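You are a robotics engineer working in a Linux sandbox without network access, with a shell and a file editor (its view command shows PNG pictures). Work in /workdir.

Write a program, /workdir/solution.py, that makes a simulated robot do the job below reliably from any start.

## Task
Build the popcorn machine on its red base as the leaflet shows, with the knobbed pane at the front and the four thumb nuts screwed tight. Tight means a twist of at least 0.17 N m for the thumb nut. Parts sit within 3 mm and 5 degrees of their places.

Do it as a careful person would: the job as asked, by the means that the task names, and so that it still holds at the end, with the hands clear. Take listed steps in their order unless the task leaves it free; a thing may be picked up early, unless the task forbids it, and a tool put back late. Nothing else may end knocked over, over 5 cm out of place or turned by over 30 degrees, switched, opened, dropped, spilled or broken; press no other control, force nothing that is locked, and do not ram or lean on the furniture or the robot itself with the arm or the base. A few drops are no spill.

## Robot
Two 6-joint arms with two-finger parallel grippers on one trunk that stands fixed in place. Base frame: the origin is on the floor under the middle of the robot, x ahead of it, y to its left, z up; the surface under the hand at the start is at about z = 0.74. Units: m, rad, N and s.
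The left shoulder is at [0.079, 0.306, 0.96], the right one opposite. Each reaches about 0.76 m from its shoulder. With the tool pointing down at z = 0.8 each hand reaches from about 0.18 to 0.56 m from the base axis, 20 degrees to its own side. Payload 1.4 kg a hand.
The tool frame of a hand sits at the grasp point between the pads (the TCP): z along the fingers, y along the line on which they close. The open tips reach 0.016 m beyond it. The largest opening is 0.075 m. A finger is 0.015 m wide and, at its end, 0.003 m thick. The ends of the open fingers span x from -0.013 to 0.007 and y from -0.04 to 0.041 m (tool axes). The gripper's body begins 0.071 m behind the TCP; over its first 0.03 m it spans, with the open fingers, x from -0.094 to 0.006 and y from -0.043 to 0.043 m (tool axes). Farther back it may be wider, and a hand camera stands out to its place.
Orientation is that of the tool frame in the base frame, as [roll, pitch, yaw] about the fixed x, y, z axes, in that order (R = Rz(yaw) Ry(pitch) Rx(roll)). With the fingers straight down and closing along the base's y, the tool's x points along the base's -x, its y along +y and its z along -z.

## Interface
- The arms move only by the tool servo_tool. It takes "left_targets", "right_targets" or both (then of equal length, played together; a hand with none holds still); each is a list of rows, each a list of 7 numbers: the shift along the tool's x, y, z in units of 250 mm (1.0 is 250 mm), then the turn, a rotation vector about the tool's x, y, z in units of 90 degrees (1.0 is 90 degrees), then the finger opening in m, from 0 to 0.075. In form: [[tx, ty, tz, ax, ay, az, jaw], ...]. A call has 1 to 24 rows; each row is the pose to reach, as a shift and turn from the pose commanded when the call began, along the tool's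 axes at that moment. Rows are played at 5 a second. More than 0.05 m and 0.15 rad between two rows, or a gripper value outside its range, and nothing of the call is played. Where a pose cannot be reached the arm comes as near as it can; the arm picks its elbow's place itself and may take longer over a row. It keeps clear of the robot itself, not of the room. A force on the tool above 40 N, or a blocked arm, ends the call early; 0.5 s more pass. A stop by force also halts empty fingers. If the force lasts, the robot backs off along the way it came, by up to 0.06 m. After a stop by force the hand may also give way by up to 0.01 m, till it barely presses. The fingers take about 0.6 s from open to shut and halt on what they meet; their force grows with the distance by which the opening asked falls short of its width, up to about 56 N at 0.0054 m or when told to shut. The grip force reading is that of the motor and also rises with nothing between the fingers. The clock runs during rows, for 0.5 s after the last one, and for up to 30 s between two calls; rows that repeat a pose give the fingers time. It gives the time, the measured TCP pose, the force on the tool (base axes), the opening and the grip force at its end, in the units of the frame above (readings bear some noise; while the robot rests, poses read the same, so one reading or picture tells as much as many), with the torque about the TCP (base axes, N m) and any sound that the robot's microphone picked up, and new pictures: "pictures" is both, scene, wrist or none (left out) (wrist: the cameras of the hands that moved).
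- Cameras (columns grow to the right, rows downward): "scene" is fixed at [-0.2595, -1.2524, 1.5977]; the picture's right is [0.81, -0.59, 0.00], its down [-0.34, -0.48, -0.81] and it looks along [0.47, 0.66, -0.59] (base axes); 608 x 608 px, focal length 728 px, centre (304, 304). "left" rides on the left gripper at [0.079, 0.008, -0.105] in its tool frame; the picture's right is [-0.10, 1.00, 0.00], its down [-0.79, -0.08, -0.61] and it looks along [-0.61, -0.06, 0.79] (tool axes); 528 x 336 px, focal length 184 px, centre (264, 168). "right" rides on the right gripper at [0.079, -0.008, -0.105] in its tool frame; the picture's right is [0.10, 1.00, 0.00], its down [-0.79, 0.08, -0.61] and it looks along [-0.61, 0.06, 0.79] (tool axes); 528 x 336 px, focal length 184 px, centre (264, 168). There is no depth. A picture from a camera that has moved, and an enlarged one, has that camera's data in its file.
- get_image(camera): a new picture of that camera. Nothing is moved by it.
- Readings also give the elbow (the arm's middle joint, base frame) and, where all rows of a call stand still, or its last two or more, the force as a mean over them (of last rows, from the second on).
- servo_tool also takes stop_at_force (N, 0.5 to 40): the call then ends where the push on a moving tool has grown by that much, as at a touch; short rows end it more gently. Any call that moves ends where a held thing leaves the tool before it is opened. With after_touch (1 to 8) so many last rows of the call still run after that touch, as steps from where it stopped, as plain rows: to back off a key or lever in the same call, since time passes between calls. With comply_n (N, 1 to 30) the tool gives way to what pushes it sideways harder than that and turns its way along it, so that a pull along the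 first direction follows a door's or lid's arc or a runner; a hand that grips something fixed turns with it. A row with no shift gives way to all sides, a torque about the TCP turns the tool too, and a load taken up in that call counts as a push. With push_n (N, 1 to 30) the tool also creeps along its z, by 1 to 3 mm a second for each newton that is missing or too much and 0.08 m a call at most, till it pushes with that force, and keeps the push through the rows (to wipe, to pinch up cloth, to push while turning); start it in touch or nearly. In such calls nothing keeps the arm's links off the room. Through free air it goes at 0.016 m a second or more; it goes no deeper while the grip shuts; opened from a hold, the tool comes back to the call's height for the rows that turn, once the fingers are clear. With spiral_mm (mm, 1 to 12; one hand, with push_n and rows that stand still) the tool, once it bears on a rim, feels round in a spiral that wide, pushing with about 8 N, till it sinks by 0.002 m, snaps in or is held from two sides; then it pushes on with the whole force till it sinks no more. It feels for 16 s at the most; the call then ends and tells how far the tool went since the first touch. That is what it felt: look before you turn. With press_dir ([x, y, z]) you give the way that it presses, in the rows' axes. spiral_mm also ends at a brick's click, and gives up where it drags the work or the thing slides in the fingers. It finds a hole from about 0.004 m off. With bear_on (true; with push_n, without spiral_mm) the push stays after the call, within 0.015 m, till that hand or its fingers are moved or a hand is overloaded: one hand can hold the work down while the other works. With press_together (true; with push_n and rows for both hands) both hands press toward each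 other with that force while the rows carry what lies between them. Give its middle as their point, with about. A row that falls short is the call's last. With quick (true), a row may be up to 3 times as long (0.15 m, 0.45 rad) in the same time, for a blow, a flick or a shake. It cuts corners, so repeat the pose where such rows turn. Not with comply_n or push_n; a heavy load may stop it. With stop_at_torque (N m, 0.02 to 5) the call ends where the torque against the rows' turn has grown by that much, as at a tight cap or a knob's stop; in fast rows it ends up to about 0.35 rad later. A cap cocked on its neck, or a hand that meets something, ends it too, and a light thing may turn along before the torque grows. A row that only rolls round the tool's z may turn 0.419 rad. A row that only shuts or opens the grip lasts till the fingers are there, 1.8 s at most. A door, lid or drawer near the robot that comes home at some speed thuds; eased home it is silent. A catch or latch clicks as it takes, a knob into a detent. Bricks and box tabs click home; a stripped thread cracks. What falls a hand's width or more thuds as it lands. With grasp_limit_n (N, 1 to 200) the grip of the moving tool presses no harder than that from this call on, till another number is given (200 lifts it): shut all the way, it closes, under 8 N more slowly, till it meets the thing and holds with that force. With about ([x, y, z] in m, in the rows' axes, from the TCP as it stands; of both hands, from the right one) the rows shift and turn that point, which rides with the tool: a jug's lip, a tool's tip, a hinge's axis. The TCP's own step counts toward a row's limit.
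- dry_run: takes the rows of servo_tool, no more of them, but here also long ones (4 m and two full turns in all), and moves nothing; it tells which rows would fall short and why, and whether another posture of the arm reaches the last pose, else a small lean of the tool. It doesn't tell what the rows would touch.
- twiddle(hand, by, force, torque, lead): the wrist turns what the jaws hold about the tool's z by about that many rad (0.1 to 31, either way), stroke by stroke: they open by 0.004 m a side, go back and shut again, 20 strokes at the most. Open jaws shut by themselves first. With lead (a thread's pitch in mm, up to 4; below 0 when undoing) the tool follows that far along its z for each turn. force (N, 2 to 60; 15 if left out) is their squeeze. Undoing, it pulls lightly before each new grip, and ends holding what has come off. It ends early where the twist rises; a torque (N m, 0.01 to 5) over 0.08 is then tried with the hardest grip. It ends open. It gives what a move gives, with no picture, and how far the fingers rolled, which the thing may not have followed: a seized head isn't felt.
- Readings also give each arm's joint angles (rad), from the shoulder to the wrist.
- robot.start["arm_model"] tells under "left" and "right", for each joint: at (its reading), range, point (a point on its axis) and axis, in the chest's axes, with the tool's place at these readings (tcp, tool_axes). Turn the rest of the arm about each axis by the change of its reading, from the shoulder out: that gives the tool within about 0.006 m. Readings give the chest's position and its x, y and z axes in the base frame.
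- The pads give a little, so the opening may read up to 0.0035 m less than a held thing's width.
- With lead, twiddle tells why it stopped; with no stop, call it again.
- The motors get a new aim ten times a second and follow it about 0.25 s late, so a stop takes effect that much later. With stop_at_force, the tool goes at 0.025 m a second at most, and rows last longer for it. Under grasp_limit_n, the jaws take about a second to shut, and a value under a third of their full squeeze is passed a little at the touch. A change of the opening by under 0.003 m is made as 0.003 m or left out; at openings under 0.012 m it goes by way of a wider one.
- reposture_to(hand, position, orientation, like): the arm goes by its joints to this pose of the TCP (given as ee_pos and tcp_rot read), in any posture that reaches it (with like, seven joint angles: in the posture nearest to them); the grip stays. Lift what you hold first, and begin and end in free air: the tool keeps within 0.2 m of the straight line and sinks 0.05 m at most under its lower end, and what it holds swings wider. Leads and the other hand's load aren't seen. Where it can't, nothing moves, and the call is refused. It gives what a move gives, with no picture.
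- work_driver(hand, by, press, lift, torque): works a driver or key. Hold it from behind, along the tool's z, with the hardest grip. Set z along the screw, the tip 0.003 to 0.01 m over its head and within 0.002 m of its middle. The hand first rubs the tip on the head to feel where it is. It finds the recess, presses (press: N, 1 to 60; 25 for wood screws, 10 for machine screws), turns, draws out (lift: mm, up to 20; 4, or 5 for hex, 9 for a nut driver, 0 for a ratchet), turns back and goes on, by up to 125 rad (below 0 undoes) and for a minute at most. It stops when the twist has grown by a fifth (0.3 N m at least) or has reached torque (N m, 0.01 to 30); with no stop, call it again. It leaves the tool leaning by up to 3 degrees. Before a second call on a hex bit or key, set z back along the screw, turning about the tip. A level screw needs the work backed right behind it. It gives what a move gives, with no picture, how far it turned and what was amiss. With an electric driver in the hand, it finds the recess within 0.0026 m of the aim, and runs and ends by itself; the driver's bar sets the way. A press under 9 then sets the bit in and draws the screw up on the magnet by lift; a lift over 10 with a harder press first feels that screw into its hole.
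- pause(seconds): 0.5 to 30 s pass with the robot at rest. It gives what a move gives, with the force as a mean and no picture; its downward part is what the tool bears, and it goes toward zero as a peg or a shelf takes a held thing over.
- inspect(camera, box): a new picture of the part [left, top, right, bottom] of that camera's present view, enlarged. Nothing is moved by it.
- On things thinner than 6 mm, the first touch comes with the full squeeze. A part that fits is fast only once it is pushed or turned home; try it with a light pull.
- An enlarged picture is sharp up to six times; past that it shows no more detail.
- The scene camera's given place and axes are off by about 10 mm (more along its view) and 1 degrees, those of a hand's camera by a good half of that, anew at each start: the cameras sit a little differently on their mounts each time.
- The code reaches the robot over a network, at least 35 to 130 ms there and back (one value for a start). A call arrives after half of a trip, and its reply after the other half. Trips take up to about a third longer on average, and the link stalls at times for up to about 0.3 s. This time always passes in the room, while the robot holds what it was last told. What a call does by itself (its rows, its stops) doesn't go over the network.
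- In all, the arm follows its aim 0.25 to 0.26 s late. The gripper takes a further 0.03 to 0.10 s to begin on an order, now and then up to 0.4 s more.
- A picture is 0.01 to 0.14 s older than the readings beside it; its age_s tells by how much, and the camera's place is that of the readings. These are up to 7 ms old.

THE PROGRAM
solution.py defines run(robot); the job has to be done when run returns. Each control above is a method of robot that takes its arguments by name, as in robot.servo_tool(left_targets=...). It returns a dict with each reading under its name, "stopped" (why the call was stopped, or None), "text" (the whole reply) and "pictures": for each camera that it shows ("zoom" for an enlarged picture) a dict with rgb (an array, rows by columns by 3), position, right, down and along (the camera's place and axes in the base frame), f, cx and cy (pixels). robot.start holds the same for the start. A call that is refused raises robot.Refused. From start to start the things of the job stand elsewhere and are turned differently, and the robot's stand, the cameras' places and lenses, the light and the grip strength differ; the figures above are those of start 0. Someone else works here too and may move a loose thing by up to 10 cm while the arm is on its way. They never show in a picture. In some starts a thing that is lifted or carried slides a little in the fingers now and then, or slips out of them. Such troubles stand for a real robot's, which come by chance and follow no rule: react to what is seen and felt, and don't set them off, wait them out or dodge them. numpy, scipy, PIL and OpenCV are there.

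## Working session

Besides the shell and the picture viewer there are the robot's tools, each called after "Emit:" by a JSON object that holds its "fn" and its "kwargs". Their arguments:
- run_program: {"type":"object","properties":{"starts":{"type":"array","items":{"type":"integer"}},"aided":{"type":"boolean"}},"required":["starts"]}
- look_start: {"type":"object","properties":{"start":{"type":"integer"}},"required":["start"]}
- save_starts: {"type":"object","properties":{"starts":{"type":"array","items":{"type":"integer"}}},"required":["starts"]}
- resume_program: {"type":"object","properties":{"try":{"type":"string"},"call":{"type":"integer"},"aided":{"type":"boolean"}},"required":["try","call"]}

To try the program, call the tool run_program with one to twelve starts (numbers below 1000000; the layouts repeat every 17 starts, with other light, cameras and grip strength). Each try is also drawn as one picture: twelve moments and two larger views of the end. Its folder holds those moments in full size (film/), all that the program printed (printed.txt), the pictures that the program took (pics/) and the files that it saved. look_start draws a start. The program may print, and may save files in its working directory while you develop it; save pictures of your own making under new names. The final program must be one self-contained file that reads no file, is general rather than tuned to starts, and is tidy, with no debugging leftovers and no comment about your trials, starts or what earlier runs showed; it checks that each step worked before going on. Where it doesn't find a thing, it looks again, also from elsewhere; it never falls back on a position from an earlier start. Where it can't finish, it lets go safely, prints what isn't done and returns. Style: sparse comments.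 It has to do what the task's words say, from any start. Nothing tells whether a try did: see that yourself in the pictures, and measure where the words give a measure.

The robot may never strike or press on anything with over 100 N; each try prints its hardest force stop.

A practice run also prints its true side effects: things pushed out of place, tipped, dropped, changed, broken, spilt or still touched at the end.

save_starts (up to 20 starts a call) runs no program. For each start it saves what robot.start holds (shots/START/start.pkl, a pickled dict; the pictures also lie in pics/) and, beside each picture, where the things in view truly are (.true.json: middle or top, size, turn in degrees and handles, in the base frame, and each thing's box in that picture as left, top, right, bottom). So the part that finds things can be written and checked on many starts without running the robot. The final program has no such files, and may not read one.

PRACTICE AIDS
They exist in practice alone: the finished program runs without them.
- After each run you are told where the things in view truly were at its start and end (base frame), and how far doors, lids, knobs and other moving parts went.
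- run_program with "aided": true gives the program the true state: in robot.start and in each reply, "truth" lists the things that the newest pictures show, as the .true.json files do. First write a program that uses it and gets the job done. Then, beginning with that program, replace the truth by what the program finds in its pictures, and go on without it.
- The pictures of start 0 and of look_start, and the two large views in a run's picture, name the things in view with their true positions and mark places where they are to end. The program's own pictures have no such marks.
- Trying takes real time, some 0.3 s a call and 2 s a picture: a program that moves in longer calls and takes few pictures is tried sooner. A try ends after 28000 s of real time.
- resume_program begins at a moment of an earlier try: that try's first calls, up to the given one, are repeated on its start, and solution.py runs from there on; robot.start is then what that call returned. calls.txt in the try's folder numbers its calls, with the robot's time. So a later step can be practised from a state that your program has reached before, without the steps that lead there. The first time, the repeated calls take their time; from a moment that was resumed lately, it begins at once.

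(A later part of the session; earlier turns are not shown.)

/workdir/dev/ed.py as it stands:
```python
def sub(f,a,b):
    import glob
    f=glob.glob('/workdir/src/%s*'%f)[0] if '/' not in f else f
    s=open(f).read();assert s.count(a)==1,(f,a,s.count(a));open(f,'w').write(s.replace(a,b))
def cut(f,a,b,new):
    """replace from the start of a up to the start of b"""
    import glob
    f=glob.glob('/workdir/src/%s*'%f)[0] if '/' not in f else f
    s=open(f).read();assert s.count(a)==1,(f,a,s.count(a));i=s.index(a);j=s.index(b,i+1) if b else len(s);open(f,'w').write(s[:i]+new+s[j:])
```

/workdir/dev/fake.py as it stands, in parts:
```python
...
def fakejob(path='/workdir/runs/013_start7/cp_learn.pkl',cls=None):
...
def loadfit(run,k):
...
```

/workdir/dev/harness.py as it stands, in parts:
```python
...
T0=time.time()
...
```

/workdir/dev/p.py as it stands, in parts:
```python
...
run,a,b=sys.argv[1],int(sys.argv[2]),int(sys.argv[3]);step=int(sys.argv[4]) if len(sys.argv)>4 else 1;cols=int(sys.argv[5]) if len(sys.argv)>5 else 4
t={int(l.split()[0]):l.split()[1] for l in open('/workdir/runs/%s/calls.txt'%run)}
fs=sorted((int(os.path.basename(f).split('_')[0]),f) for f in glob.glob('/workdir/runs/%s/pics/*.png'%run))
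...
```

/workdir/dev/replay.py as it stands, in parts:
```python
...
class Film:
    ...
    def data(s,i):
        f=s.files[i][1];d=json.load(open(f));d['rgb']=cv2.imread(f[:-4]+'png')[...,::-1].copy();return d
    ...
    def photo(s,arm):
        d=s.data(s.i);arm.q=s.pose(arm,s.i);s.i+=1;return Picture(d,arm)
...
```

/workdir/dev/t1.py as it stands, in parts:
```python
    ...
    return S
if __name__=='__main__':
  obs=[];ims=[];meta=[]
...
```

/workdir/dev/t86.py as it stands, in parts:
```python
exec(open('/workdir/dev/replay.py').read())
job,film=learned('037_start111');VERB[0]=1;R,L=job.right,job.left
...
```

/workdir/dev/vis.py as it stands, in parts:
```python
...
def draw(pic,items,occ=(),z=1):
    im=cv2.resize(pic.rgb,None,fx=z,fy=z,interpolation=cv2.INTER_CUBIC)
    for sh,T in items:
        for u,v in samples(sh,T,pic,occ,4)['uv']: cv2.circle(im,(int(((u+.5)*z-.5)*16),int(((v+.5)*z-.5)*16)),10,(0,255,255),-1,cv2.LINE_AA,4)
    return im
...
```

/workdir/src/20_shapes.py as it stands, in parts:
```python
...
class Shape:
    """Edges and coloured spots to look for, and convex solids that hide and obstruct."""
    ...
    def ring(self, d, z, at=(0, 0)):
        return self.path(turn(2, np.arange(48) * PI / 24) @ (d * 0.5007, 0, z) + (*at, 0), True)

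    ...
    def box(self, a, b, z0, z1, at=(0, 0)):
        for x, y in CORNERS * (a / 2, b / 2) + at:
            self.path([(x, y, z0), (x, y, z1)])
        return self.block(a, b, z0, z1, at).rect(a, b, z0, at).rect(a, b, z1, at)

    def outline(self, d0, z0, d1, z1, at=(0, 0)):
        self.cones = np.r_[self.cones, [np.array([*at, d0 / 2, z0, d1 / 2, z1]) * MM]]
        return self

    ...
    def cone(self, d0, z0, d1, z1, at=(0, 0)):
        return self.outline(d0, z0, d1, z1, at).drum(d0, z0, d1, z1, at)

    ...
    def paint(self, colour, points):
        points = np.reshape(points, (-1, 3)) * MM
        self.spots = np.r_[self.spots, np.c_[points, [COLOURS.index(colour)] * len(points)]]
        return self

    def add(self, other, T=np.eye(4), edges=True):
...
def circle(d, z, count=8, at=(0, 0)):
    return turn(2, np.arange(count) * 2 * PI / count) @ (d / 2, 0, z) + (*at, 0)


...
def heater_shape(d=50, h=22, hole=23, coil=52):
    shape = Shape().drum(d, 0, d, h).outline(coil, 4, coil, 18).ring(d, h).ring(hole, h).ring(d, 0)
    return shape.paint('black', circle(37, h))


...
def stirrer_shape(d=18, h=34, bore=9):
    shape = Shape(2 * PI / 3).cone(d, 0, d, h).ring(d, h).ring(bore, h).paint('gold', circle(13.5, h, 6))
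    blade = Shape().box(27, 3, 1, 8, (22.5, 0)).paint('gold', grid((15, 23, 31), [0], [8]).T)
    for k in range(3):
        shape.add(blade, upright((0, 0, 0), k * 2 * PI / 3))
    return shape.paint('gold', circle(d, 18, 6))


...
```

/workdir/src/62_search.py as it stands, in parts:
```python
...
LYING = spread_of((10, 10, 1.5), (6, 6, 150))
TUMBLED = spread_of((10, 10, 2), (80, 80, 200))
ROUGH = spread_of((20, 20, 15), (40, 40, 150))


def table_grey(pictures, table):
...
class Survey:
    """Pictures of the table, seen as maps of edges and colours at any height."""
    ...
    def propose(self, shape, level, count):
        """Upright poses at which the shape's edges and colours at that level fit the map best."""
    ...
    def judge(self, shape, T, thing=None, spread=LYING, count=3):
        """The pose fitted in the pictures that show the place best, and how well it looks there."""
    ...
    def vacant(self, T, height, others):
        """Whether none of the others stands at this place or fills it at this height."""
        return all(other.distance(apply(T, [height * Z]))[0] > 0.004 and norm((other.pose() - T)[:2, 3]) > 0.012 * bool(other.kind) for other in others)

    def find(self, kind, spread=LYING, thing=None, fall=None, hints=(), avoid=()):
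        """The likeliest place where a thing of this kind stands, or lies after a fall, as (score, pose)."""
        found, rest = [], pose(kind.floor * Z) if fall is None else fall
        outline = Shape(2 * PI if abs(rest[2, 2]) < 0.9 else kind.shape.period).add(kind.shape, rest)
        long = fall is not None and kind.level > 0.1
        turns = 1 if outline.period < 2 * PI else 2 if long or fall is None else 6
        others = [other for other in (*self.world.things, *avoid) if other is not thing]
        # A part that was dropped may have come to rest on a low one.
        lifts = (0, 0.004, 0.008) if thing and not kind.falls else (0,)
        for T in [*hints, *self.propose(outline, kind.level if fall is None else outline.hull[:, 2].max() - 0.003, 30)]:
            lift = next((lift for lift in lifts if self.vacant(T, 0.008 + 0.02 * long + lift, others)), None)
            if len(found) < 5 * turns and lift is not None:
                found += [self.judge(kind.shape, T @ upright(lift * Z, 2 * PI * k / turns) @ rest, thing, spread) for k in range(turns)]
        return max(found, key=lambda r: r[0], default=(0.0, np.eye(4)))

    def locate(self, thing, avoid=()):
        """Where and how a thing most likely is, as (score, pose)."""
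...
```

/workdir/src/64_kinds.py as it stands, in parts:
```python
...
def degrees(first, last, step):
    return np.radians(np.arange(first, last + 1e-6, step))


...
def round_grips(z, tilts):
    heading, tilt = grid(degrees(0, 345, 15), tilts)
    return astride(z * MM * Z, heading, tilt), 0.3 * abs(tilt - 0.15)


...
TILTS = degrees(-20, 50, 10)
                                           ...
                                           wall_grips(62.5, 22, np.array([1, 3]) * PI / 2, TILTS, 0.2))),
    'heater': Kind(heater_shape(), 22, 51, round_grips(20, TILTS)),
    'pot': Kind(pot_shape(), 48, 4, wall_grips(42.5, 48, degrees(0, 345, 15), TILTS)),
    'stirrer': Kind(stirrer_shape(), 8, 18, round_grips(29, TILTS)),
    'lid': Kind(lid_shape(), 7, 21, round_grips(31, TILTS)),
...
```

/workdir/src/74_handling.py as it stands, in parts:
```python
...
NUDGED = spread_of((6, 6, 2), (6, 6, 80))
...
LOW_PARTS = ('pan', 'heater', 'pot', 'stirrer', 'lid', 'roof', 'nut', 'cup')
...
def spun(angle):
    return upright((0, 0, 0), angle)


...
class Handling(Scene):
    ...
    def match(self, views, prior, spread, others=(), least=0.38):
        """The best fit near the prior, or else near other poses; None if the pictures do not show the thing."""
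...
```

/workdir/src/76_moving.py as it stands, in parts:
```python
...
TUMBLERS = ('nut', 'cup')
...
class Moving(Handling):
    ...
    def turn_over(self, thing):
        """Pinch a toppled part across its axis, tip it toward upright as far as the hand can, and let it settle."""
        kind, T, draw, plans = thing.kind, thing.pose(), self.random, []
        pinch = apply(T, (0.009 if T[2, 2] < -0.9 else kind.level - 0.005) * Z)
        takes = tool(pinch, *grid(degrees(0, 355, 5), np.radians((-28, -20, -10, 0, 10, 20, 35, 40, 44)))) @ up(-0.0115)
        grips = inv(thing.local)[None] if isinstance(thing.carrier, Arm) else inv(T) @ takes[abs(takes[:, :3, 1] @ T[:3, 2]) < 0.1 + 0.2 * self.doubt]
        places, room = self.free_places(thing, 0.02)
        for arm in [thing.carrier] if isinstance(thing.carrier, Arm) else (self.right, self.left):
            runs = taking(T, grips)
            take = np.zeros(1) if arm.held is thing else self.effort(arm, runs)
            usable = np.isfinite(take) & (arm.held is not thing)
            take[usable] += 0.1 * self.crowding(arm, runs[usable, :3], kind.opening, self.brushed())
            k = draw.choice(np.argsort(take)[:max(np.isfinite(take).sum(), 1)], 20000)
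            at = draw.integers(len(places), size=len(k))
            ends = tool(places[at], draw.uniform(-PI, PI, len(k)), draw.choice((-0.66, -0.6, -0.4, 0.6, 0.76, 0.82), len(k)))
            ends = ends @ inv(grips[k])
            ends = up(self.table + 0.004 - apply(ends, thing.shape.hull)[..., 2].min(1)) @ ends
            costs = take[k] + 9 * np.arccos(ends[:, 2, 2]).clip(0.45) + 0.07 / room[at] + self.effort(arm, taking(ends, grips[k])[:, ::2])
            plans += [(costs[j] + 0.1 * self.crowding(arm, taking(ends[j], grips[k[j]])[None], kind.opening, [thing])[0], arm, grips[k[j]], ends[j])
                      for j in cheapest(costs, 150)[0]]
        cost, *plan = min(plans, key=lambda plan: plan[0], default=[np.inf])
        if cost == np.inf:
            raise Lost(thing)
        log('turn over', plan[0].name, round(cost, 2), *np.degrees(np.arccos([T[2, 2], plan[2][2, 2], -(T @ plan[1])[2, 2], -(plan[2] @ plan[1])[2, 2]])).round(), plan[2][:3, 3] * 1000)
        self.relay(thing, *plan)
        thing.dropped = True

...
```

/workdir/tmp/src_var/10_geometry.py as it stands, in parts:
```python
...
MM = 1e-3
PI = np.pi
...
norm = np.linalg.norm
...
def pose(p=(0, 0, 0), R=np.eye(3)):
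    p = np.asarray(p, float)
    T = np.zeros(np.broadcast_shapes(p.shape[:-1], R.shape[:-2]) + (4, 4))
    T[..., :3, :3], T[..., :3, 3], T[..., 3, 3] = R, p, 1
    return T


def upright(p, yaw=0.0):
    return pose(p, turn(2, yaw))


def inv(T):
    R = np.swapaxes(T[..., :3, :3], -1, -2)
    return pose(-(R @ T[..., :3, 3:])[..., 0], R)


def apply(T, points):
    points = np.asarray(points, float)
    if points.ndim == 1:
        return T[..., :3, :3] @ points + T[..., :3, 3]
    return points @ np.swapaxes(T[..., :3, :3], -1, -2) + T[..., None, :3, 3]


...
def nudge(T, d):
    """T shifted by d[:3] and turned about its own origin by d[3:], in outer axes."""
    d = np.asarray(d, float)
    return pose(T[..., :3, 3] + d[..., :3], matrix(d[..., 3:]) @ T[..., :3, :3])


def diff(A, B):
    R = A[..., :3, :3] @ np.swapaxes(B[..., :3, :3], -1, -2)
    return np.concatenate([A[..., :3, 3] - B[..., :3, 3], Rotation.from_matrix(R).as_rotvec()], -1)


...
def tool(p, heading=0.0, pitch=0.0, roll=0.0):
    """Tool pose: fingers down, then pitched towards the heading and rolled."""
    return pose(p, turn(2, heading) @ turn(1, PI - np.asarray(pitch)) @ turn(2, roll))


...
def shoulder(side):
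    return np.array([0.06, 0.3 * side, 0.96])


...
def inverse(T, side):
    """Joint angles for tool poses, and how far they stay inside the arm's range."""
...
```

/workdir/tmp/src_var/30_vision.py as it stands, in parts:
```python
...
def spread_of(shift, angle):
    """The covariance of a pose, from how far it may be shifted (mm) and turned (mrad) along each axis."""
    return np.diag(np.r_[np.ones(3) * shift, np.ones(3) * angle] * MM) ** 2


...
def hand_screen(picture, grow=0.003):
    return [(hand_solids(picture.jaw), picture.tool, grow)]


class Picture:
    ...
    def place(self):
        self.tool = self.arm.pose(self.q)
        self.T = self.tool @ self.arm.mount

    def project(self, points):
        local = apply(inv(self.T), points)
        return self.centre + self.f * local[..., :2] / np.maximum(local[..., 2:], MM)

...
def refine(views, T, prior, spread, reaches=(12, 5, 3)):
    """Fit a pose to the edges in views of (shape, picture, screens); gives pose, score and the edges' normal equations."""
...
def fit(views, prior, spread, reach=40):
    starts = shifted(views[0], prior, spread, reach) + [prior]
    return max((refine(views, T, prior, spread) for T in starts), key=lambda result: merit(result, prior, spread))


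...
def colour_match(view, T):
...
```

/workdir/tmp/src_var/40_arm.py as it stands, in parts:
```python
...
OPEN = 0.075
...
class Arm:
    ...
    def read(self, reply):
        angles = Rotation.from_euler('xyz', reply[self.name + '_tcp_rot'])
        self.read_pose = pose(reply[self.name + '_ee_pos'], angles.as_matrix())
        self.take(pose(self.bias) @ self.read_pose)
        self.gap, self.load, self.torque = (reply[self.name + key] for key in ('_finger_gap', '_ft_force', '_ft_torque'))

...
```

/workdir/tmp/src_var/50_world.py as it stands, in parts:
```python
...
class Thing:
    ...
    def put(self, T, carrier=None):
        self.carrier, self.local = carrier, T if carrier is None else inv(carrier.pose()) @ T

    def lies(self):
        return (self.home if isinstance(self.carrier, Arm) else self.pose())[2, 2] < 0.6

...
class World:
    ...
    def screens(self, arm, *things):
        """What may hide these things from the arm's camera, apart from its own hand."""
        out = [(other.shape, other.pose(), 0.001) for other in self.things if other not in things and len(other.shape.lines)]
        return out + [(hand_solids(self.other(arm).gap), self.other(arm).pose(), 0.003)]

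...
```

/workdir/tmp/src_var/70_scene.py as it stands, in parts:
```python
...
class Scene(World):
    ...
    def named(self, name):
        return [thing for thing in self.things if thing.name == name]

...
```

View /workdir/tmp/x.png

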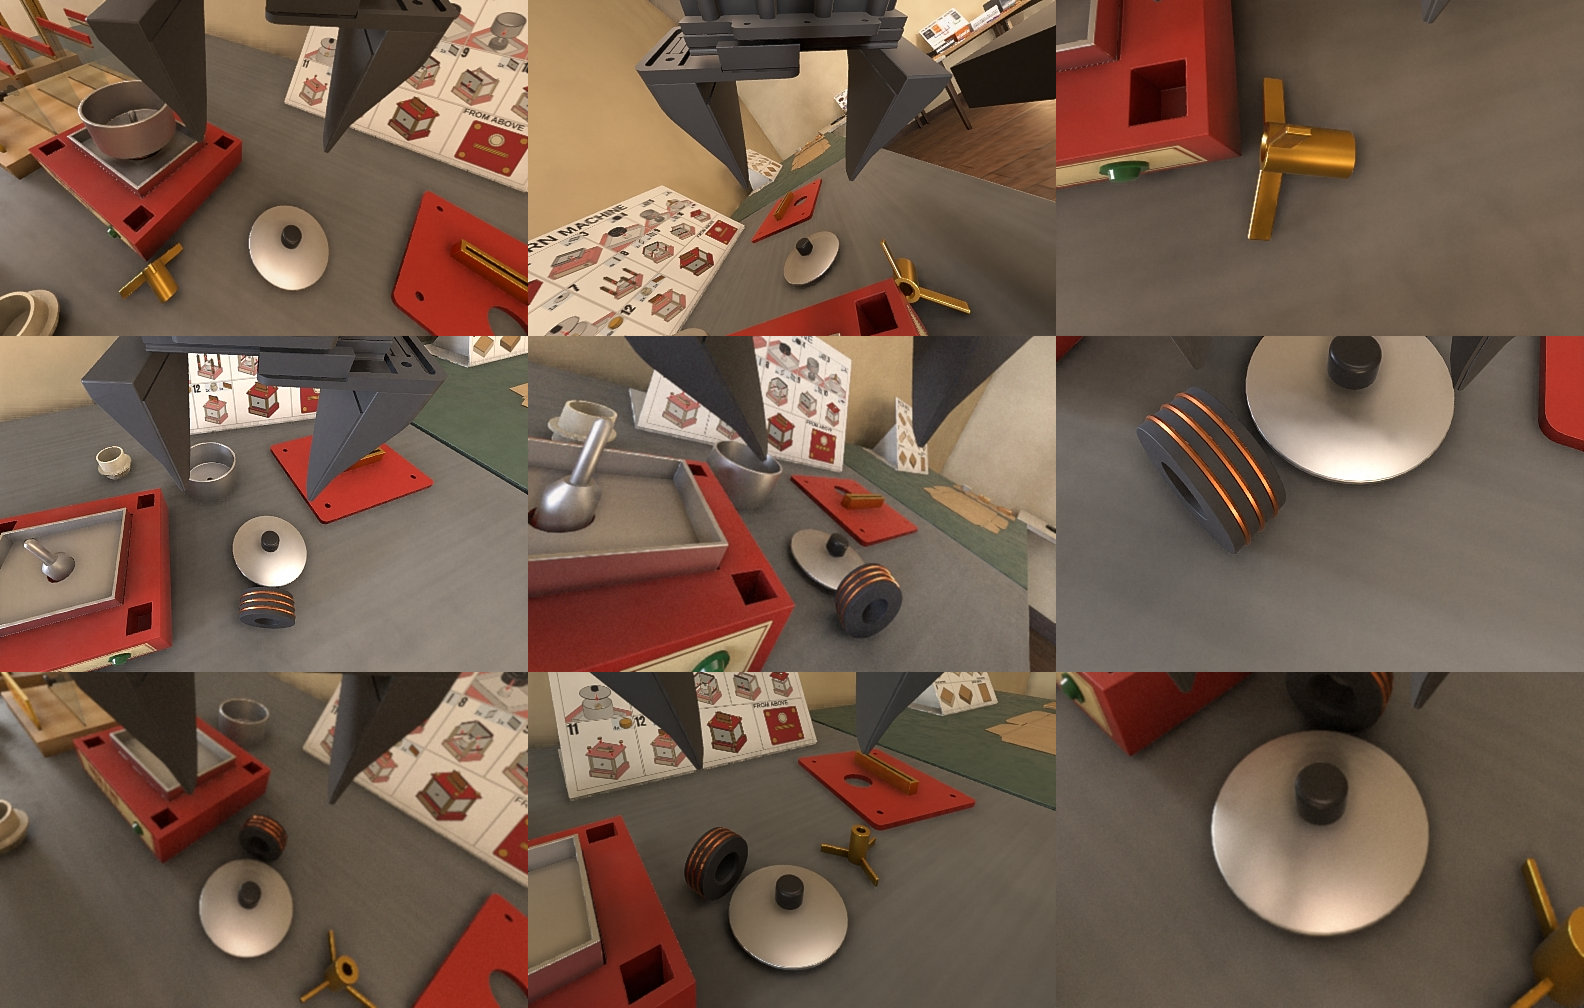

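```bash
cd /workdir && cp -r src src_bak17 && sed -n '/^def colour_match/,/^def /p;/^def merit/,/^def /p;/^def fit/,/^def /p' src/30_vision.py; ls runs/041_start212/pics | grep json | sed 's/.json//' | sort -n | tr '\n' ' ' | cut -c1-900; echo; sed -n '315,340p' runs/041_start212/calls.txt | cut -c1-100; grep -n "TUMBLERS\|\.falls\|LOW_PARTS" src/*.py | cut -c1-170
```

```text
def merit(result, prior, spread):
    step = diff(result[0], prior)
    return result[1] - 0.004 * step @ np.linalg.solve(spread, step)


def fit(views, prior, spread, reach=40):
def fit(views, prior, spread, reach=40):
    starts = shifted(views[0], prior, spread, reach) + [prior]
    return max((refine(views, T, prior, spread) for T in starts), key=lambda result: merit(result, prior, spread))


def colour_scores(picture, pixels):
def colour_match(view, T):
    shape, picture, screens = view
    points = apply(T, shape.spots[:, :3])
    seen = picture.shows(points, [(shape, T, -2.2 * MM), *screens])
    if not seen.any():
        return 0.5
    scores = colour_scores(picture, picture.project(points[seen])[None])[0]
    kinds = shape.spots[seen, 3].astype(int)
    return np.mean([scores[kinds == kind, kind].mean() for kind in set(kinds)])


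000_left 000_right 000_scene 008_zoom 009_zoom 013_zoom 014_zoom 017_zoom 018_zoom 022_zoom 023_zoom 026_zoom 029_zoom 034_zoom 035_zoom 038_zoom 040_zoom 043_zoom 044_zoom 048_zoom 049_zoom 052_zoom 053_zoom 057_zoom 058_zoom 061_zoom 064_zoom 070_zoom 073_zoom 077_zoom 080_zoom 084_zoom 088_zoom 091_zoom 095_zoom 098_zoom 102_zoom 108_zoom 112_zoom 115_zoom 119_zoom 122_zoom 125_zoom 129_zoom 133_zoom 136_zoom 140_zoom 148_zoom 150_zoom 156_zoom 161_zoom 164_zoom 165_zoom 166_zoom 167_zoom 169_zoom 170_zoom 171_zoom 173_zoom 182_zoom 183_zoom 184_zoom 185_zoom 188_scene 192_zoom 194_zoom 199_zoom 204_scene 206_scene 210_zoom 211_zoom 218_zoom 219_zoom 226_zoom 227_zoom 230_zoom 231_zoom 236_zoom 238_zoom 244_zoom 250_zoom 253_zoom 254_zoom 255_zoom 256_zoom 258_zoom 259_zoom 260_zoom 261_zoom 263_zoom 264_zoom 265_zoom 266_zoom 273_zoom 274_zoom 275_zoom 276_zoom 279_scene 283_zoom 285

315 441.4 s get_image
316 443.4 s servo_tool
317 443.5 s get_image
318 446.6 s servo_tool
319 447.6 s reposture_to
320 450.8 s servo_tool
321 450.9 s inspect
322 451.1 s inspect
323 453.4 s reposture_to
324 456.7 s servo_tool
325 457.9 s reposture_to
326 463.3 s servo_tool
327 466.3 s servo_tool
328 466.4 s inspect
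329 466.6 s inspect
330 468.9 s reposture_to
331 474.3 s servo_tool
332 477.3 s servo_tool
333 479.2 s reposture_to
334 482.4 s servo_tool
335 482.5 s inspect
336 484.1 s reposture_to
337 487.3 s servo_tool
338 488.7 s reposture_to
339 490.7 s servo_tool
340 490.8 s inspect
src/62_search.py:93:        lifts = (0, 0.004, 0.008) if thing and not kind.falls else (0,)
src/62_search.py:102:        found = [self.find(thing.kind, LYING if thing.kind.falls else TUMBLED, thing, avoid=avoid)]
src/62_search.py:104:        found += [self.find(thing.kind, TUMBLED, thing, fall, hints, avoid) for fall in thing.kind.falls]
src/64_kinds.py:43:        self.falls = [toppled(shape, np.radians(tilt)) for tilt in falls]
src/74_handling.py:10:LOW_PARTS = ('pan', 'heater', 'pot', 'stirrer', 'lid', 'roof', 'nut', 'cup')
src/74_handling.py:87:        if thing.carrier or thing.name not in LOW_PARTS:
src/76_moving.py:4:TUMBLERS = ('nut', 'cup')
src/76_moving.py:58:        if thing.lies() and thing.name in TUMBLERS:
src/76_moving.py:71:                if not plan and thing.lies() and kind.falls:
src/76_moving.py:72:                    plan = self.plan_relay(thing, np.where((kind.costs > 1) & (kind.grips[:, 2, 2] < -0.45), 0, np.inf), rest=kind.falls[0])
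src/80_job.py:129:            if shown and thing.name in TUMBLERS and thing.carrier is None:
src/80_job.py:139:                if clear_enough(thing, score) and T[2, 2] > 0.9 and thing.name not in TUMBLERS:
```

```bash
cd /workdir/dev && python - <<'E'
from ed import *
sub('62_',"ROUGH = spread_of((20, 20, 15), (40, 40, 150))\n","ROUGH = spread_of((20, 20, 15), (40, 40, 150))\nSQUAT = ('pan', 'heater', 'pot', 'stirrer', 'lid', 'roof')\n")
sub('62_',"if thing and not kind.falls else (0,)","if thing and thing.name in SQUAT and fall is None else (0,)")
sub('62_',"LYING if thing.kind.falls else TUMBLED, thing","TUMBLED if thing.name in SQUAT else LYING, thing")
sub('74_',"LOW_PARTS = ('pan', 'heater', 'pot', 'stirrer', 'lid', 'roof', 'nut', 'cup')\n","")
sub('74_',"thing.name not in LOW_PARTS:","thing.name not in (*SQUAT, 'nut', 'cup'):")
sub('76_',"TUMBLERS = ('nut', 'cup')","TUMBLERS = {'heater': 13, 'stirrer': 26, 'nut': 9, 'cup': 37}  # parts that can be righted, and how high they are pinched for it")
sub('76_',"(0.009 if T[2, 2] < -0.9 else kind.level - 0.005) * Z","(9 if T[2, 2] < -0.9 else TUMBLERS[thing.name]) * MM * Z")
sub('64_',"22, 51, round_grips(20, TILTS)),","22, 51, round_grips(20, TILTS), falls=[90]),")
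sub('64_',"8, 18, round_grips(29, TILTS)),","8, 18, round_grips(29, TILTS), falls=[113]),")
sub('20_',"shape.add(blade, upright((0, 0, 0), k * 2 * PI / 3))","shape.add(blade, upright((0, 0, 0), PI / 2 + k * 2 * PI / 3))")
sub('20_',""".ring(hole, h).ring(d, 0)
    return shape.paint('black', circle(37, h))""",""".ring(hole, h).ring(d, 0)
    return shape.paint('black', circle(37, h))""")
E
cd ..; cat > dev/t91.py <<'E'
exec(open('/workdir/dev/replay.py').read())
def log(*a):
    if a[0]=='locate': print('    ',[(float(s),d.round().tolist()) for s,d in a[2]])
    if a[0]=='turn over': print('    ',*a)
def setup(s,cp):
    run='041_start%d'%s;job=fakejob('/workdir/runs/%s/cp_trouble_%04d.pkl'%(run,cp));film=Film(run)
    calls=[int(l.split()[0]) for l in open('/workdir/runs/%s/calls.txt'%run) if 'inspect' in l]
    def pic(n,side):
        film.i=calls.index(n);arm=getattr(job,side);q=arm.q;arm.gap=arm.jaw=OPEN;p=film.photo(arm);arm.q=q;return p
    for a in(job.left,job.right): a.q=inverse(tool(shoulder(a.side)+(.12,.2*a.side,.1),1.03*a.side,.5),a.side)[0]
    return job,pic
if __name__=='__main__':
  ims=[]
  for s,cp,name,true,sets in((212,317,'stirrer',(373,-276),[[(321,'right'),(328,'left')],[(335,'right')]]),(219,188,'heater',(364,-392),[[(192,'right'),(199,'left')],[(206,'right')]]),(220,193,'heater',(489,-185),[[(197,'right'),(204,'left')],[(215,'right')]])):
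    job,pic=setup(s,cp);th=job.named(name)[0];th.put(upright((true[0]*MM-.005,true[1]*MM-.004,job.table),0))
    for ps in sets:
        P=[pic(*p) for p in ps];t0=time.time();score,T=Survey(job,P).locate(th);print(s,ps,'%.2f'%score,T[2,2].round(2),'%.1fs'%(time.time()-t0))
        ims.append(draw((th.shape,P[0],[]),T)[::-1,::-1,::-1])
    th.put(T);job.relay=lambda *a:None
    for job.doubt in(.2,.4,.8):
        try: job.turn_over(th)
        except Lost: print('    no plan')
  cv2.imwrite('/workdir/tmp/x.png',np.vstack([np.hstack(ims[0::2]),np.hstack(ims[1::2])]))
E
python dev/t91.py
```

```text
     [(0.09, [121.0, 458.0, -1.0]), (0.12, [124.0, 435.0, 21.0])]
212 [(321, 'right'), (328, 'left')] 0.12 -0.4 2.6s
     [(0.13, [-1.0, 10.0, -0.0]), (0.16, [1.0, 20.0, 23.0])]
212 [(335, 'right')] 0.16 -0.34 2.5s
     turn over right 5.48 110.0 28.0 44.0 38.0 [ 252.  -595.6  751.1]
     turn over right 5.46 110.0 28.0 44.0 38.0 [ 274.5 -537.9  751.1]
     turn over right 5.53 110.0 28.0 44.0 38.0 [ 293.7 -502.   751.1]
     [(0.09, [14.0, -29.0, 4.0]), (0.54, [16.0, 4.0, 27.0])]
219 [(192, 'right'), (199, 'left')] 0.54 0.01 3.5s
     [(0.07, [47.0, 37.0, -0.0]), (0.31, [-7.0, 10.0, 24.0])]
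219 [(206, 'right')] 0.31 0.01 2.6s
     turn over right 4.85 90.0 23.0 20.0 47.0 [ 259.5 -654.1  751.5]
     turn over right 4.86 90.0 24.0 20.0 47.0 [ 267.5 -699.7  752. ]
     turn over right 4.85 90.0 23.0 20.0 47.0 [ 265.1 -680.5  751.5]
     [(0.19, [-0.0, -3.0, 4.0]), (0.51, [13.0, 2.0, 25.0])]
220 [(197, 'right'), (204, 'left')] 0.51 0.09 3.9s
     [(0.12, [5.0, -4.0, 1.0]), (0.46, [13.0, 1.0, 26.0])]
220 [(215, 'right')] 0.46 0.01 2.7s
     turn over right 4.79 89.0 17.0 35.0 38.0 [ 277.1 -415.8  750.2]
     turn over right 4.79 89.0 17.0 35.0 38.0 [ 270.4 -399.3  750.2]
     turn over right 4.78 89.0 20.0 40.0 34.0 [ 269.1 -424.6  751.5]
```

View /workdir/tmp/x.png

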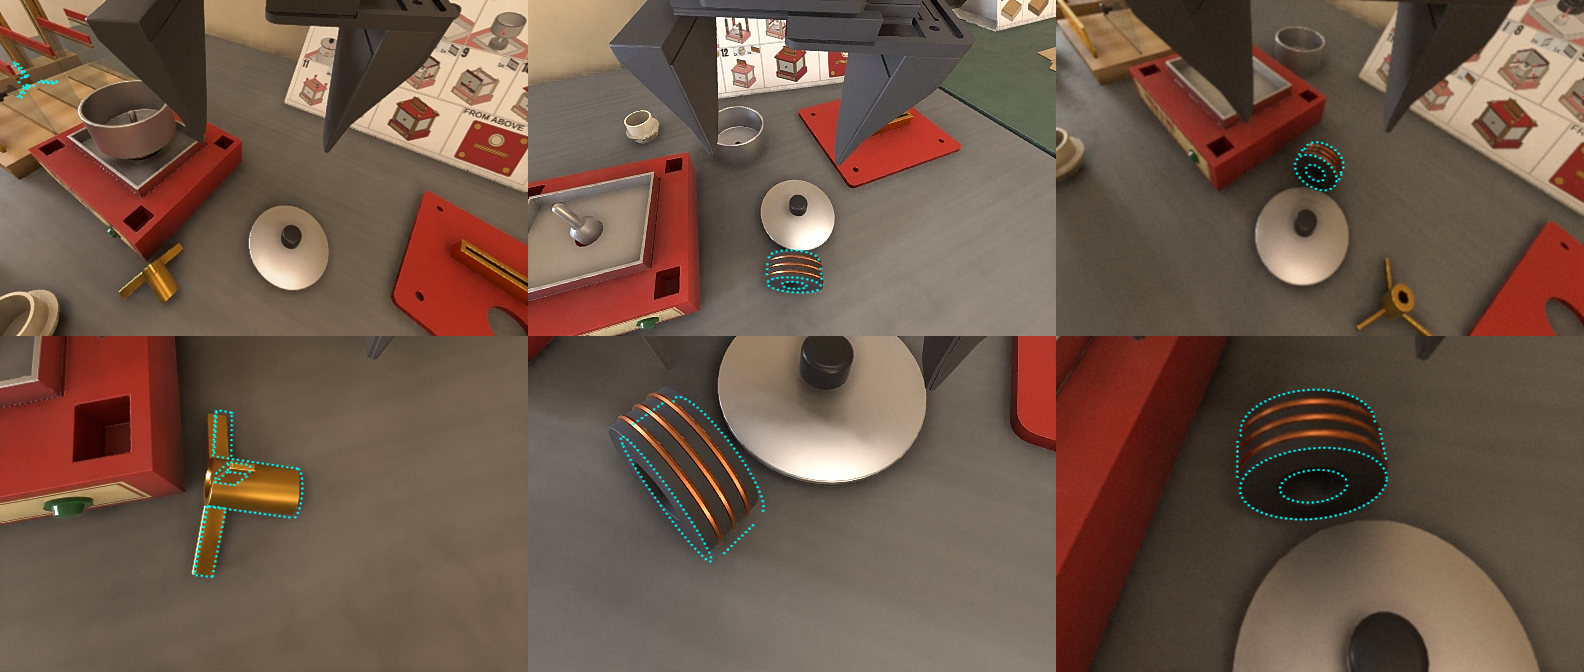

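```bash
cd /workdir && cat > dev/t92.py <<'E'
__name__='x';exec(open('/workdir/dev/t91.py').read())
job,pic=setup(212,317);th=job.named('stirrer')[0];th.put(upright((.368,-.28,job.table),0));S=th.shape;rest=th.kind.falls[0]
P=[pic(335,'right'),pic(321,'right'),pic(328,'left')];sv=Survey(job,P[:1]);T=sv.locate(th)[1];ims=[]
for p in P:
    p.place();v=(S,p,hand_screen(p)+job.screens(p.arm,th))
    fs=[fit([v],nudge(T,job.random.multivariate_normal(np.zeros(6),spread_of(2,60))),TUMBLED,12) for _ in range(12)]
    f=max(fs,key=lambda f:f[1]);print(np.round(sorted(x[1] for x in fs),2).tolist(),round(colour_match(v,f[0]),2),diff(f[0],T)*1000,np.degrees(np.arccos(f[0][2,2])),(apply(f[0],S.hull)[:,2].min()-job.table)*1000)
    u=p.project(f[0][:3,3][None])[0].astype(int);r=110 if p is P[0] else 60;im=np.pad(draw(v,f[0]),((r,r),(r,r),(0,0)))[u[1]:u[1]+2*r,u[0]:u[0]+2*r]
    ims.append(cv2.resize(im[::-1,::-1,::-1],(500,500),interpolation=cv2.INTER_CUBIC))
    if p is P[0]: T=f[0]
cv2.imwrite('/workdir/tmp/x.png',np.hstack(ims))
sv=Survey(job,P[1:]);outline=Shape(2*PI).add(S,rest);c=(T@inv(rest))[:3,3]
for level in(.008,.012,.016,.02,.025,.03,outline.hull[:,2].max()-.003):
    d=[norm(Q[:2,3]-c[:2]) for Q in sv.propose(outline,level,30) if sv.vacant(Q,.008,[t for t in job.things if t is not th])];print(level,np.round(np.array(d[:8])*1000))
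E
python dev/t92.py; sed -n '/^def refine/,/^def merit/p;/^def colour_scores/,/^def colour_match/p' src/30_vision.py
```

```text
     [(0.13, [-1.0, 10.0, -0.0]), (0.16, [1.0, 20.0, 23.0])]
[0.33, 0.34, 0.34, 0.35, 0.38, 0.38, 0.4, 0.41, 0.44, 0.45, 0.45, 0.46] 0.88 [ 0.1  1.1 -1.4 43.3  6.1 57.4] 112.19772550543591 0.3463803509321517
[0.52, 0.53, 0.53, 0.54, 0.55, 0.57, 0.57, 0.58, 0.58, 0.6, 0.61, 0.63] 0.7 [  1.3  -1.4  -2.5   6.8 -71.  -11.9] 113.69426818672895 -3.655340878299884
[0.4, 0.53, 0.54, 0.55, 0.57, 0.58, 0.58, 0.59, 0.61, 0.61, 0.62, 0.64] 0.57 [  4.3  -2.2  -1.9  -2.3 -16.9   4.8] 112.34003371209874 -1.5927857670635648
0.008 [863. 870.  11.   9. 549. 570. 459. 552.]
0.012 [871. 471. 536.  20. 235. 536.  15. 562.]
0.016 [  2. 465. 865.  18. 533. 211. 240.  35.]
0.02 [841. 455.  17. 225. 730. 235. 686. 239.]
0.025 [849. 822. 868. 859. 429. 838. 473.   4.]
0.03 [871. 818. 858. 804. 831. 845.  13. 468.]
0.05131684564550584 [821.  43.  20. 803. 736. 435. 707. 755.]
def refine(views, T, prior, spread, reaches=(12, 5, 3)):
    """Fit a pose to the edges in views of (shape, picture, screens); gives pose, score and the edges' normal equations."""
    stiffness = np.linalg.inv(spread)
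    for reach in reaches:
        found = []
        for shape, picture, screens in views:
            points, pixels, normals = edge_points(shape, T, picture, screens)
            if len(points):
                found.append((edge_jacobian(picture, T, points, normals), *edge_candidates(picture, pixels, normals, reach + 2)))
        if not found:
            return T, 0.0, np.zeros((6, 6)), np.zeros(6)
        J, offsets, strengths = map(np.concatenate, zip(*found))
        step, home = np.zeros(6), diff(prior, T)
        for sigma in np.geomspace(reach / 2, max(reach / 6, 0.6), 8):
            miss, weight = soft_match(offsets - (J @ step)[:, None], strengths, sigma)
            weight *= min(1, 80 / len(weight))
            information = J.T @ (J * weight[:, None])
            step += np.linalg.solve(information + stiffness, J.T @ (weight * miss) + stiffness @ (home - step))
        T = nudge(T, step)
    hits = (strengths.clip(0, 1) * np.exp(-0.5 * ((offsets - (J @ step)[:, None]) / 0.8) ** 2)).max(1)
    # Each degree of freedom counts alike in the score, however few edges pin it down.
    share = np.linalg.det(np.linalg.solve(J.T @ J + 2 * stiffness, J.T @ (J * hits[:, None]) + 2 * stiffness * hits.mean()))
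    return T, abs(share) ** (1 / 6) * len(hits) / (len(hits) + 5), information, stiffness @ diff(T, prior)


def edge_field(image, blur):
    """Edge directions as doubled angles, nearly free of contrast."""
    gx, gy = cv2.Sobel(image, -1, 1, 0) / 8, cv2.Sobel(image, -1, 0, 1) / 8
    xx, xy, yy = (gx * gx).sum(2), (gx * gy).sum(2), (gy * gy).sum(2)
    return cv2.GaussianBlur(np.dstack([xx - yy, 2 * xy]) / (xx + yy + 60)[..., None], (0, 0), blur)


def doubled(normals):
    return np.c_[normals[:, 0] ** 2 - normals[:, 1] ** 2, 2 * normals[:, 0] * normals[:, 1]].astype(np.float32)


def peaks_of(response, count, window):
    response = response.astype(np.float32)
    rows, columns = np.nonzero(response == cv2.dilate(response, np.ones((window, window))))
    best = np.argsort(-response[rows, columns])[:count]
    return np.c_[columns[best], rows[best]]


def shifted(view, T, spread, reach, count=3):
    """Poses near T at which the shape's edges, slid across the picture, fit best."""
    shape, picture, screens = view
    points, pixels, normals = edge_points(shape, T, picture, screens)
    if len(points) < 8:
        return []
    field = np.pad(edge_field(picture.smooth, 2), ((reach, reach), (reach, reach), (0, 0)))
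    side = 2 * reach + 1
    response = sum(field[v:v + side, u:u + side] @ n for (u, v), n in zip(pixels.round().astype(int), doubled(normals)))
    J = edge_jacobian(picture, T, points, normals)
    solve = np.linalg.solve(J.T @ J / len(J) + 4 * np.linalg.inv(spread), J.T @ normals / len(J))
    return [nudge(T, solve @ (peak - reach)) for peak in peaks_of(response, count, 7)]


def merit(result, prior, spread):
def colour_scores(picture, pixels):
    """How much the pixels look like each of COLOURS, judged against the table's grey."""
    r, g, b = np.moveaxis(np.log(picture.sample(pixels) / picture.arm.grey + 0.03), -1, 0)

    def over(value, width=0.07):
        return 0.5 + 0.5 * np.tanh(value / width / 2)

    plain = over(0.3 - abs(r - g)) * over(0.38 - abs(g - b))
    return np.stack([over(r - g - 0.6), over(g - b - 0.5) * over(0.65 - r + g), over(-0.3 - np.maximum(r, g)),
                     over(g - 0.1) * over(0.3 - r + g) * over(0.6 - g + b), plain], -1)


def colour_match(view, T):
```

View /workdir/tmp/x.png

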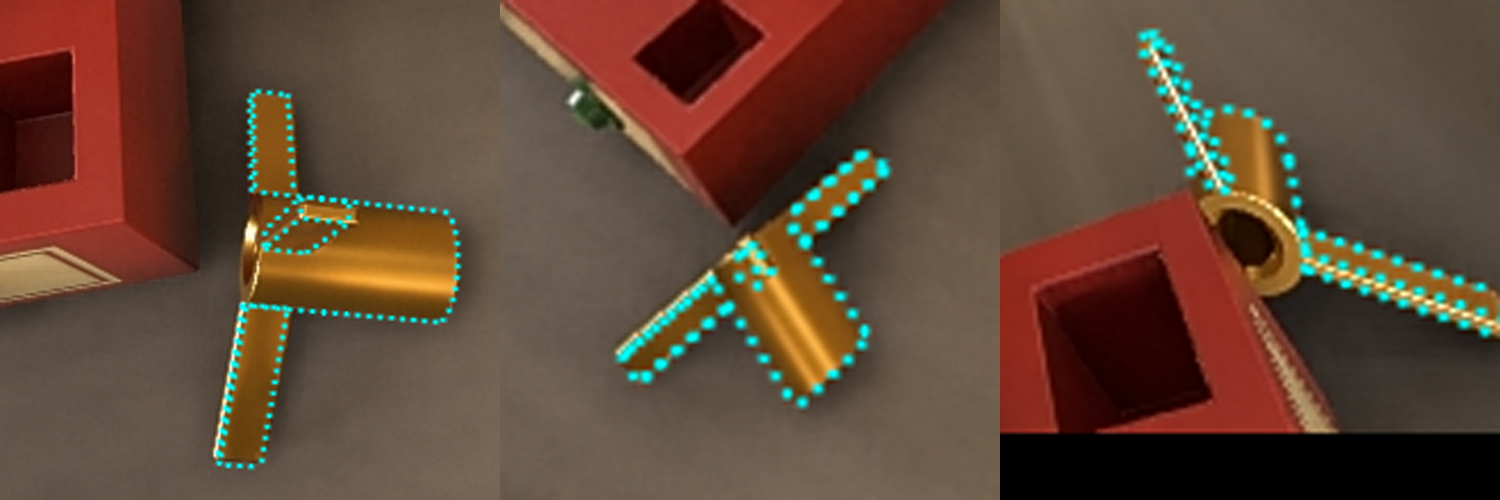

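```bash
cd /workdir && cat > dev/t93.py <<'E'
__name__='x';exec(open('/workdir/dev/t91.py').read())
job,pic=setup(212,317);th=job.named('stirrer')[0];th.put(upright((.368,-.28,job.table),0));S=th.shape
P=[pic(335,'right'),pic(321,'right'),pic(328,'left')];T=Survey(job,P[:1]).locate(th)[1];data=[]
for p in P:
    p.place();v=(S,p,hand_screen(p)+job.screens(p.arm,th))
    T=max((fit([v],nudge(T,job.random.multivariate_normal(np.zeros(6),spread_of(2,60))),TUMBLED,12) for _ in range(12)),key=lambda f:f[1])[0];data.append((v,T))
for s in(205,211,217,218,221,222):
    ks=[l.split()[2].split('_')[1] for l in open('/workdir/runs/041_start%d/log.txt'%s,errors='ignore') if ' fit ' in l and 'stirrer/' in l and float(l.split()[4])>.3]
    for k in ks[1:4:2]:
        name,T,prior,score,views=loadfit('041_start%d'%s,k);data.append((views[0],T@spun(-PI/2)))
def make(L=27,t=3,z0=1,z1=8,h=34,d=18,bot=0):
    shape=Shape(2*PI/3).cone(d,0,d,h).ring(d,h).ring(9,h)
    if bot: shape.ring(d,0)
    blade=Shape().box(L,t,z0,z1,(9+L/2,0))
    for k in range(3): shape.add(blade,upright((0,0,0),PI/2+k*2*PI/3))
    return shape
def test(**k):
    S=make(**k);r=[refine([(S,)+v[1:]],T,T,spread_of(2,40),(5,3))[1] for v,T in data];print(k,np.round(r[:3],2).tolist(),np.round(np.mean(r[3:]),3),np.round(min(r[3:]),2))
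test()
for k in(dict(z0=0),dict(z0=0,z1=7),dict(z0=.5,z1=7.5),dict(L=26),dict(L=28),dict(t=2.4),dict(t=3.6),dict(h=33),dict(h=35),dict(bot=1),dict(z0=0,bot=1),dict(z0=0,z1=8.5)): test(**k)
E
python dev/t93.py
```

```text
     [(0.13, [-1.0, 10.0, -0.0]), (0.16, [1.0, 20.0, 23.0])]
{} [0.46, 0.64, 0.62] 0.543 0.45
{'z0': 0} [0.62, 0.64, 0.66] 0.629 0.54
{'z0': 0, 'z1': 7} [0.49, 0.59, 0.59] 0.508 0.41
{'z0': 0.5, 'z1': 7.5} [0.44, 0.61, 0.63] 0.52 0.39
{'L': 26} [0.49, 0.63, 0.53] 0.508 0.36
{'L': 28} [0.44, 0.63, 0.58] 0.503 0.41
{'t': 2.4} [0.56, 0.59, 0.61] 0.532 0.46
{'t': 3.6} [0.44, 0.54, 0.53] 0.537 0.48
{'h': 33} [0.39, 0.58, 0.56] 0.496 0.41
{'h': 35} [0.49, 0.6, 0.55] 0.477 0.29
{'bot': 1} [0.47, 0.55, 0.6] 0.552 0.46
{'z0': 0, 'bot': 1} [0.61, 0.6, 0.63] 0.619 0.53
{'z0': 0, 'z1': 8.5} [0.62, 0.65, 0.57] 0.602 0.53
```

```bash
cd /workdir/dev && python - <<'E'
from ed import *
sub('20_',"box(27, 3, 1, 8, (22.5, 0))","box(27, 3, 0, 8, (22.5, 0))")
sub('62_',"""        for T in [*hints, *self.propose(outline, kind.level if fall is None else outline.hull[:, 2].max() - 0.003, 30)]:""",
"""        level = kind.level if fall is None else min(outline.hull[:, 2].max() - 0.003, 2 * kind.level)
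        for T in [*hints, *self.propose(outline, level, 30)]:""")
E
cd ..; python dev/t91.py | grep -v "turn over"; sed -n '/def find(/,$p' src/62_search.py | head -20
```

```text
     [(0.09, [121.0, 458.0, -1.0]), (0.35, [2.0, 19.0, 21.0])]
212 [(321, 'right'), (328, 'left')] 0.35 -0.37 3.2s
     [(0.09, [-0.0, 14.0, -0.0]), (0.53, [2.0, 21.0, 19.0])]
212 [(335, 'right')] 0.53 -0.39 3.2s
     [(0.09, [14.0, -29.0, 4.0]), (0.54, [16.0, 4.0, 27.0])]
219 [(192, 'right'), (199, 'left')] 0.54 0.01 4.1s
     [(0.07, [47.0, 37.0, -0.0]), (0.38, [-3.0, 10.0, 26.0])]
219 [(206, 'right')] 0.38 0.0 2.9s
     [(0.19, [-0.0, -3.0, 4.0]), (0.49, [13.0, 2.0, 25.0])]
220 [(197, 'right'), (204, 'left')] 0.49 0.09 3.9s
     [(0.12, [5.0, -4.0, 1.0]), (0.27, [-11.0, -8.0, 25.0])]
220 [(215, 'right')] 0.27 0.05 3.0s
    def find(self, kind, spread=LYING, thing=None, fall=None, hints=(), avoid=()):
        """The likeliest place where a thing of this kind stands, or lies after a fall, as (score, pose)."""
        found, rest = [], pose(kind.floor * Z) if fall is None else fall
        outline = Shape(2 * PI if abs(rest[2, 2]) < 0.9 else kind.shape.period).add(kind.shape, rest)
        long = fall is not None and kind.level > 0.1
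        turns = 1 if outline.period < 2 * PI else 2 if long or fall is None else 6
        others = [other for other in (*self.world.things, *avoid) if other is not thing]
        # A part that was dropped may have come to rest on a low one.
        lifts = (0, 0.004, 0.008) if thing and thing.name in SQUAT and fall is None else (0,)
        level = kind.level if fall is None else min(outline.hull[:, 2].max() - 0.003, 2 * kind.level)
        for T in [*hints, *self.propose(outline, level, 30)]:
            lift = next((lift for lift in lifts if self.vacant(T, 0.008 + 0.02 * long + lift, others)), None)
            if len(found) < 5 * turns and lift is not None:
                found += [self.judge(kind.shape, T @ upright(lift * Z, 2 * PI * k / turns) @ rest, thing, spread) for k in range(turns)]
        return max(found, key=lambda r: r[0], default=(0.0, np.eye(4)))

    def locate(self, thing, avoid=()):
        """Where and how a thing most likely is, as (score, pose)."""
        found = [self.find(thing.kind, TUMBLED if thing.name in SQUAT else LYING, thing, avoid=avoid)]
        hints = upright((*found[0][1][:2, 3], self.world.table), np.array([0, PI / 6])) if thing.kind.level < 0.1 else ()/workdir/src/76_moving.py:161: RuntimeWarning: invalid value encountered in arccos
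  log('turn over', plan[0].name, round(cost, 2), *np.degrees(np.arccos([T[2, 2], plan[2][2, 2], -(T @ plan[1])[2, 2], -(plan[2] @ plan[1])[2, 2]])).round(), plan[2][:3, 3] * 1000)
```

View /workdir/tmp/x.png

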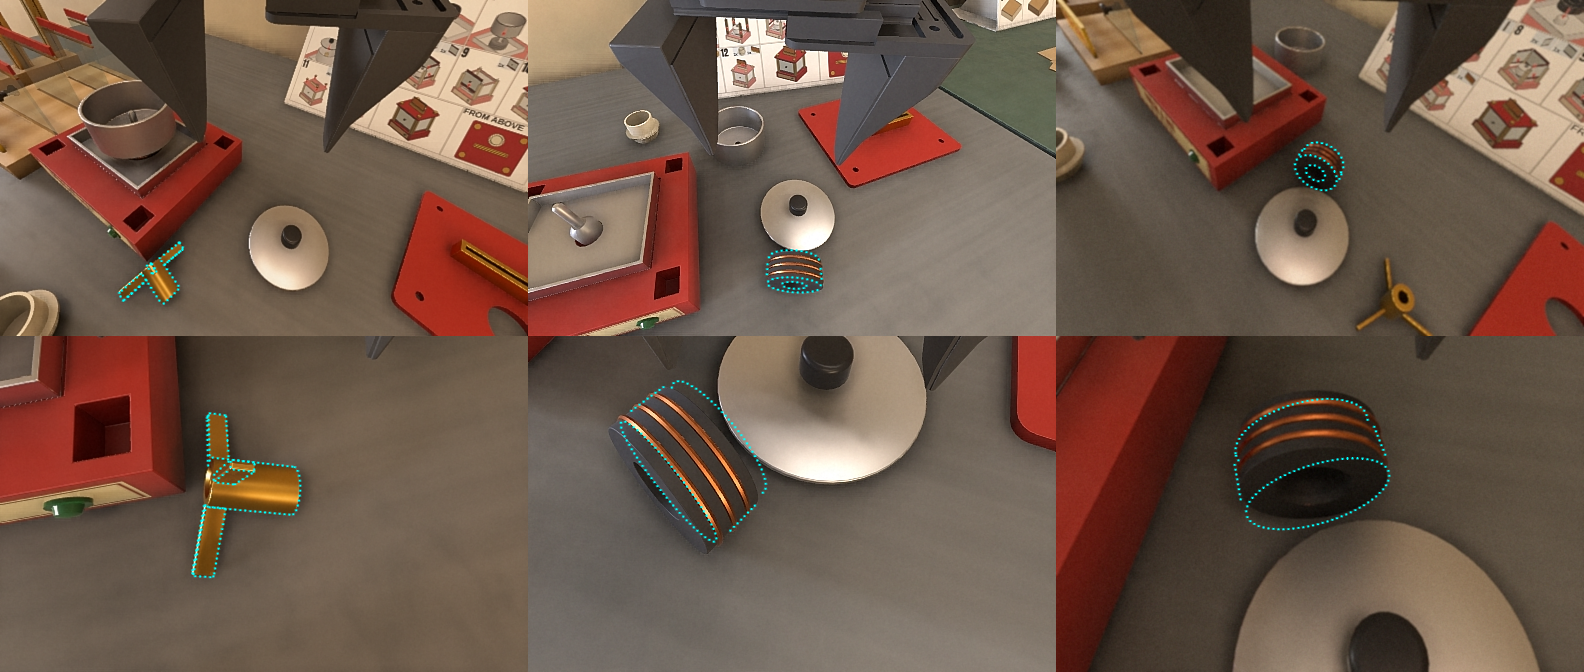

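```bash
cd /workdir/dev && python - <<'E'
from ed import *
sub('62_',"""for fall in thing.kind.falls]
""","""for fall in thing.kind.falls]
        if thing.lies():
            found.append(self.judge(thing.shape, thing.pose(), thing, TUMBLED))
""")
E
cd ..; cat > dev/t94.py <<'E'
__name__='x';exec(open('/workdir/dev/t91.py').read())
def log(*a): pass
data=[];ims=[]
for s,cp,true,far,near in((219,188,(364,-392),[(192,'right'),(199,'left')],[(206,'right'),(207,'right')]),(220,193,(489,-185),[(197,'right'),(204,'left')],[(215,'right'),(216,'right'),(223,'right')])):
    job,pic=setup(s,cp);th=job.named('heater')[0];th.put(upright((true[0]*MM-.005,true[1]*MM-.004,job.table),0));th.put(Survey(job,[pic(*p) for p in far]).locate(th)[1]);T0=th.pose()
    for p in near:
        p=pic(*p);th.put(T0);score,T=Survey(job,[p]).locate(th);v=(th.shape,p,hand_screen(p)+job.screens(p.arm,th));f=job.match([v],T0,NUDGED)
        print(s,round(score,2),diff(T,T0)*1000,f and (round(f[1],2),diff(f[0],T0)*1000));data.append((v,f[0] if f else T));ims.append(draw(v,data[-1][1])[::-1,::-1,::-1])
cv2.imwrite('/workdir/tmp/x.png',np.vstack([np.hstack(ims[:3]),np.hstack(ims[3:]+[0*ims[0]])]))
E
python dev/t94.py
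```

```text
219 0.38 [ -19.2    6.1   -0.9   22.9   10.6 3135. ] (np.float64(0.47), array([-3.7, -1.9, -0.5, -0.8, -1.7, -5.3]))
219 0.28 [-3.7 -1.9 -0.2 -3.9 -7.5 -4.1] (np.float64(0.47), array([-3.6, -1.9, -0.5, -1.1, -2.3, -6.5]))
220 0.45 [ -0.5  -1.6   1.5  19.5 -78.9 -23. ] None
220 0.46 [ -0.6  -1.6   1.7  27.1 -77.2 -23.4] None
220 0.31 [-3.   1.6 -0.1 -6.2 30.  89.2] None
```

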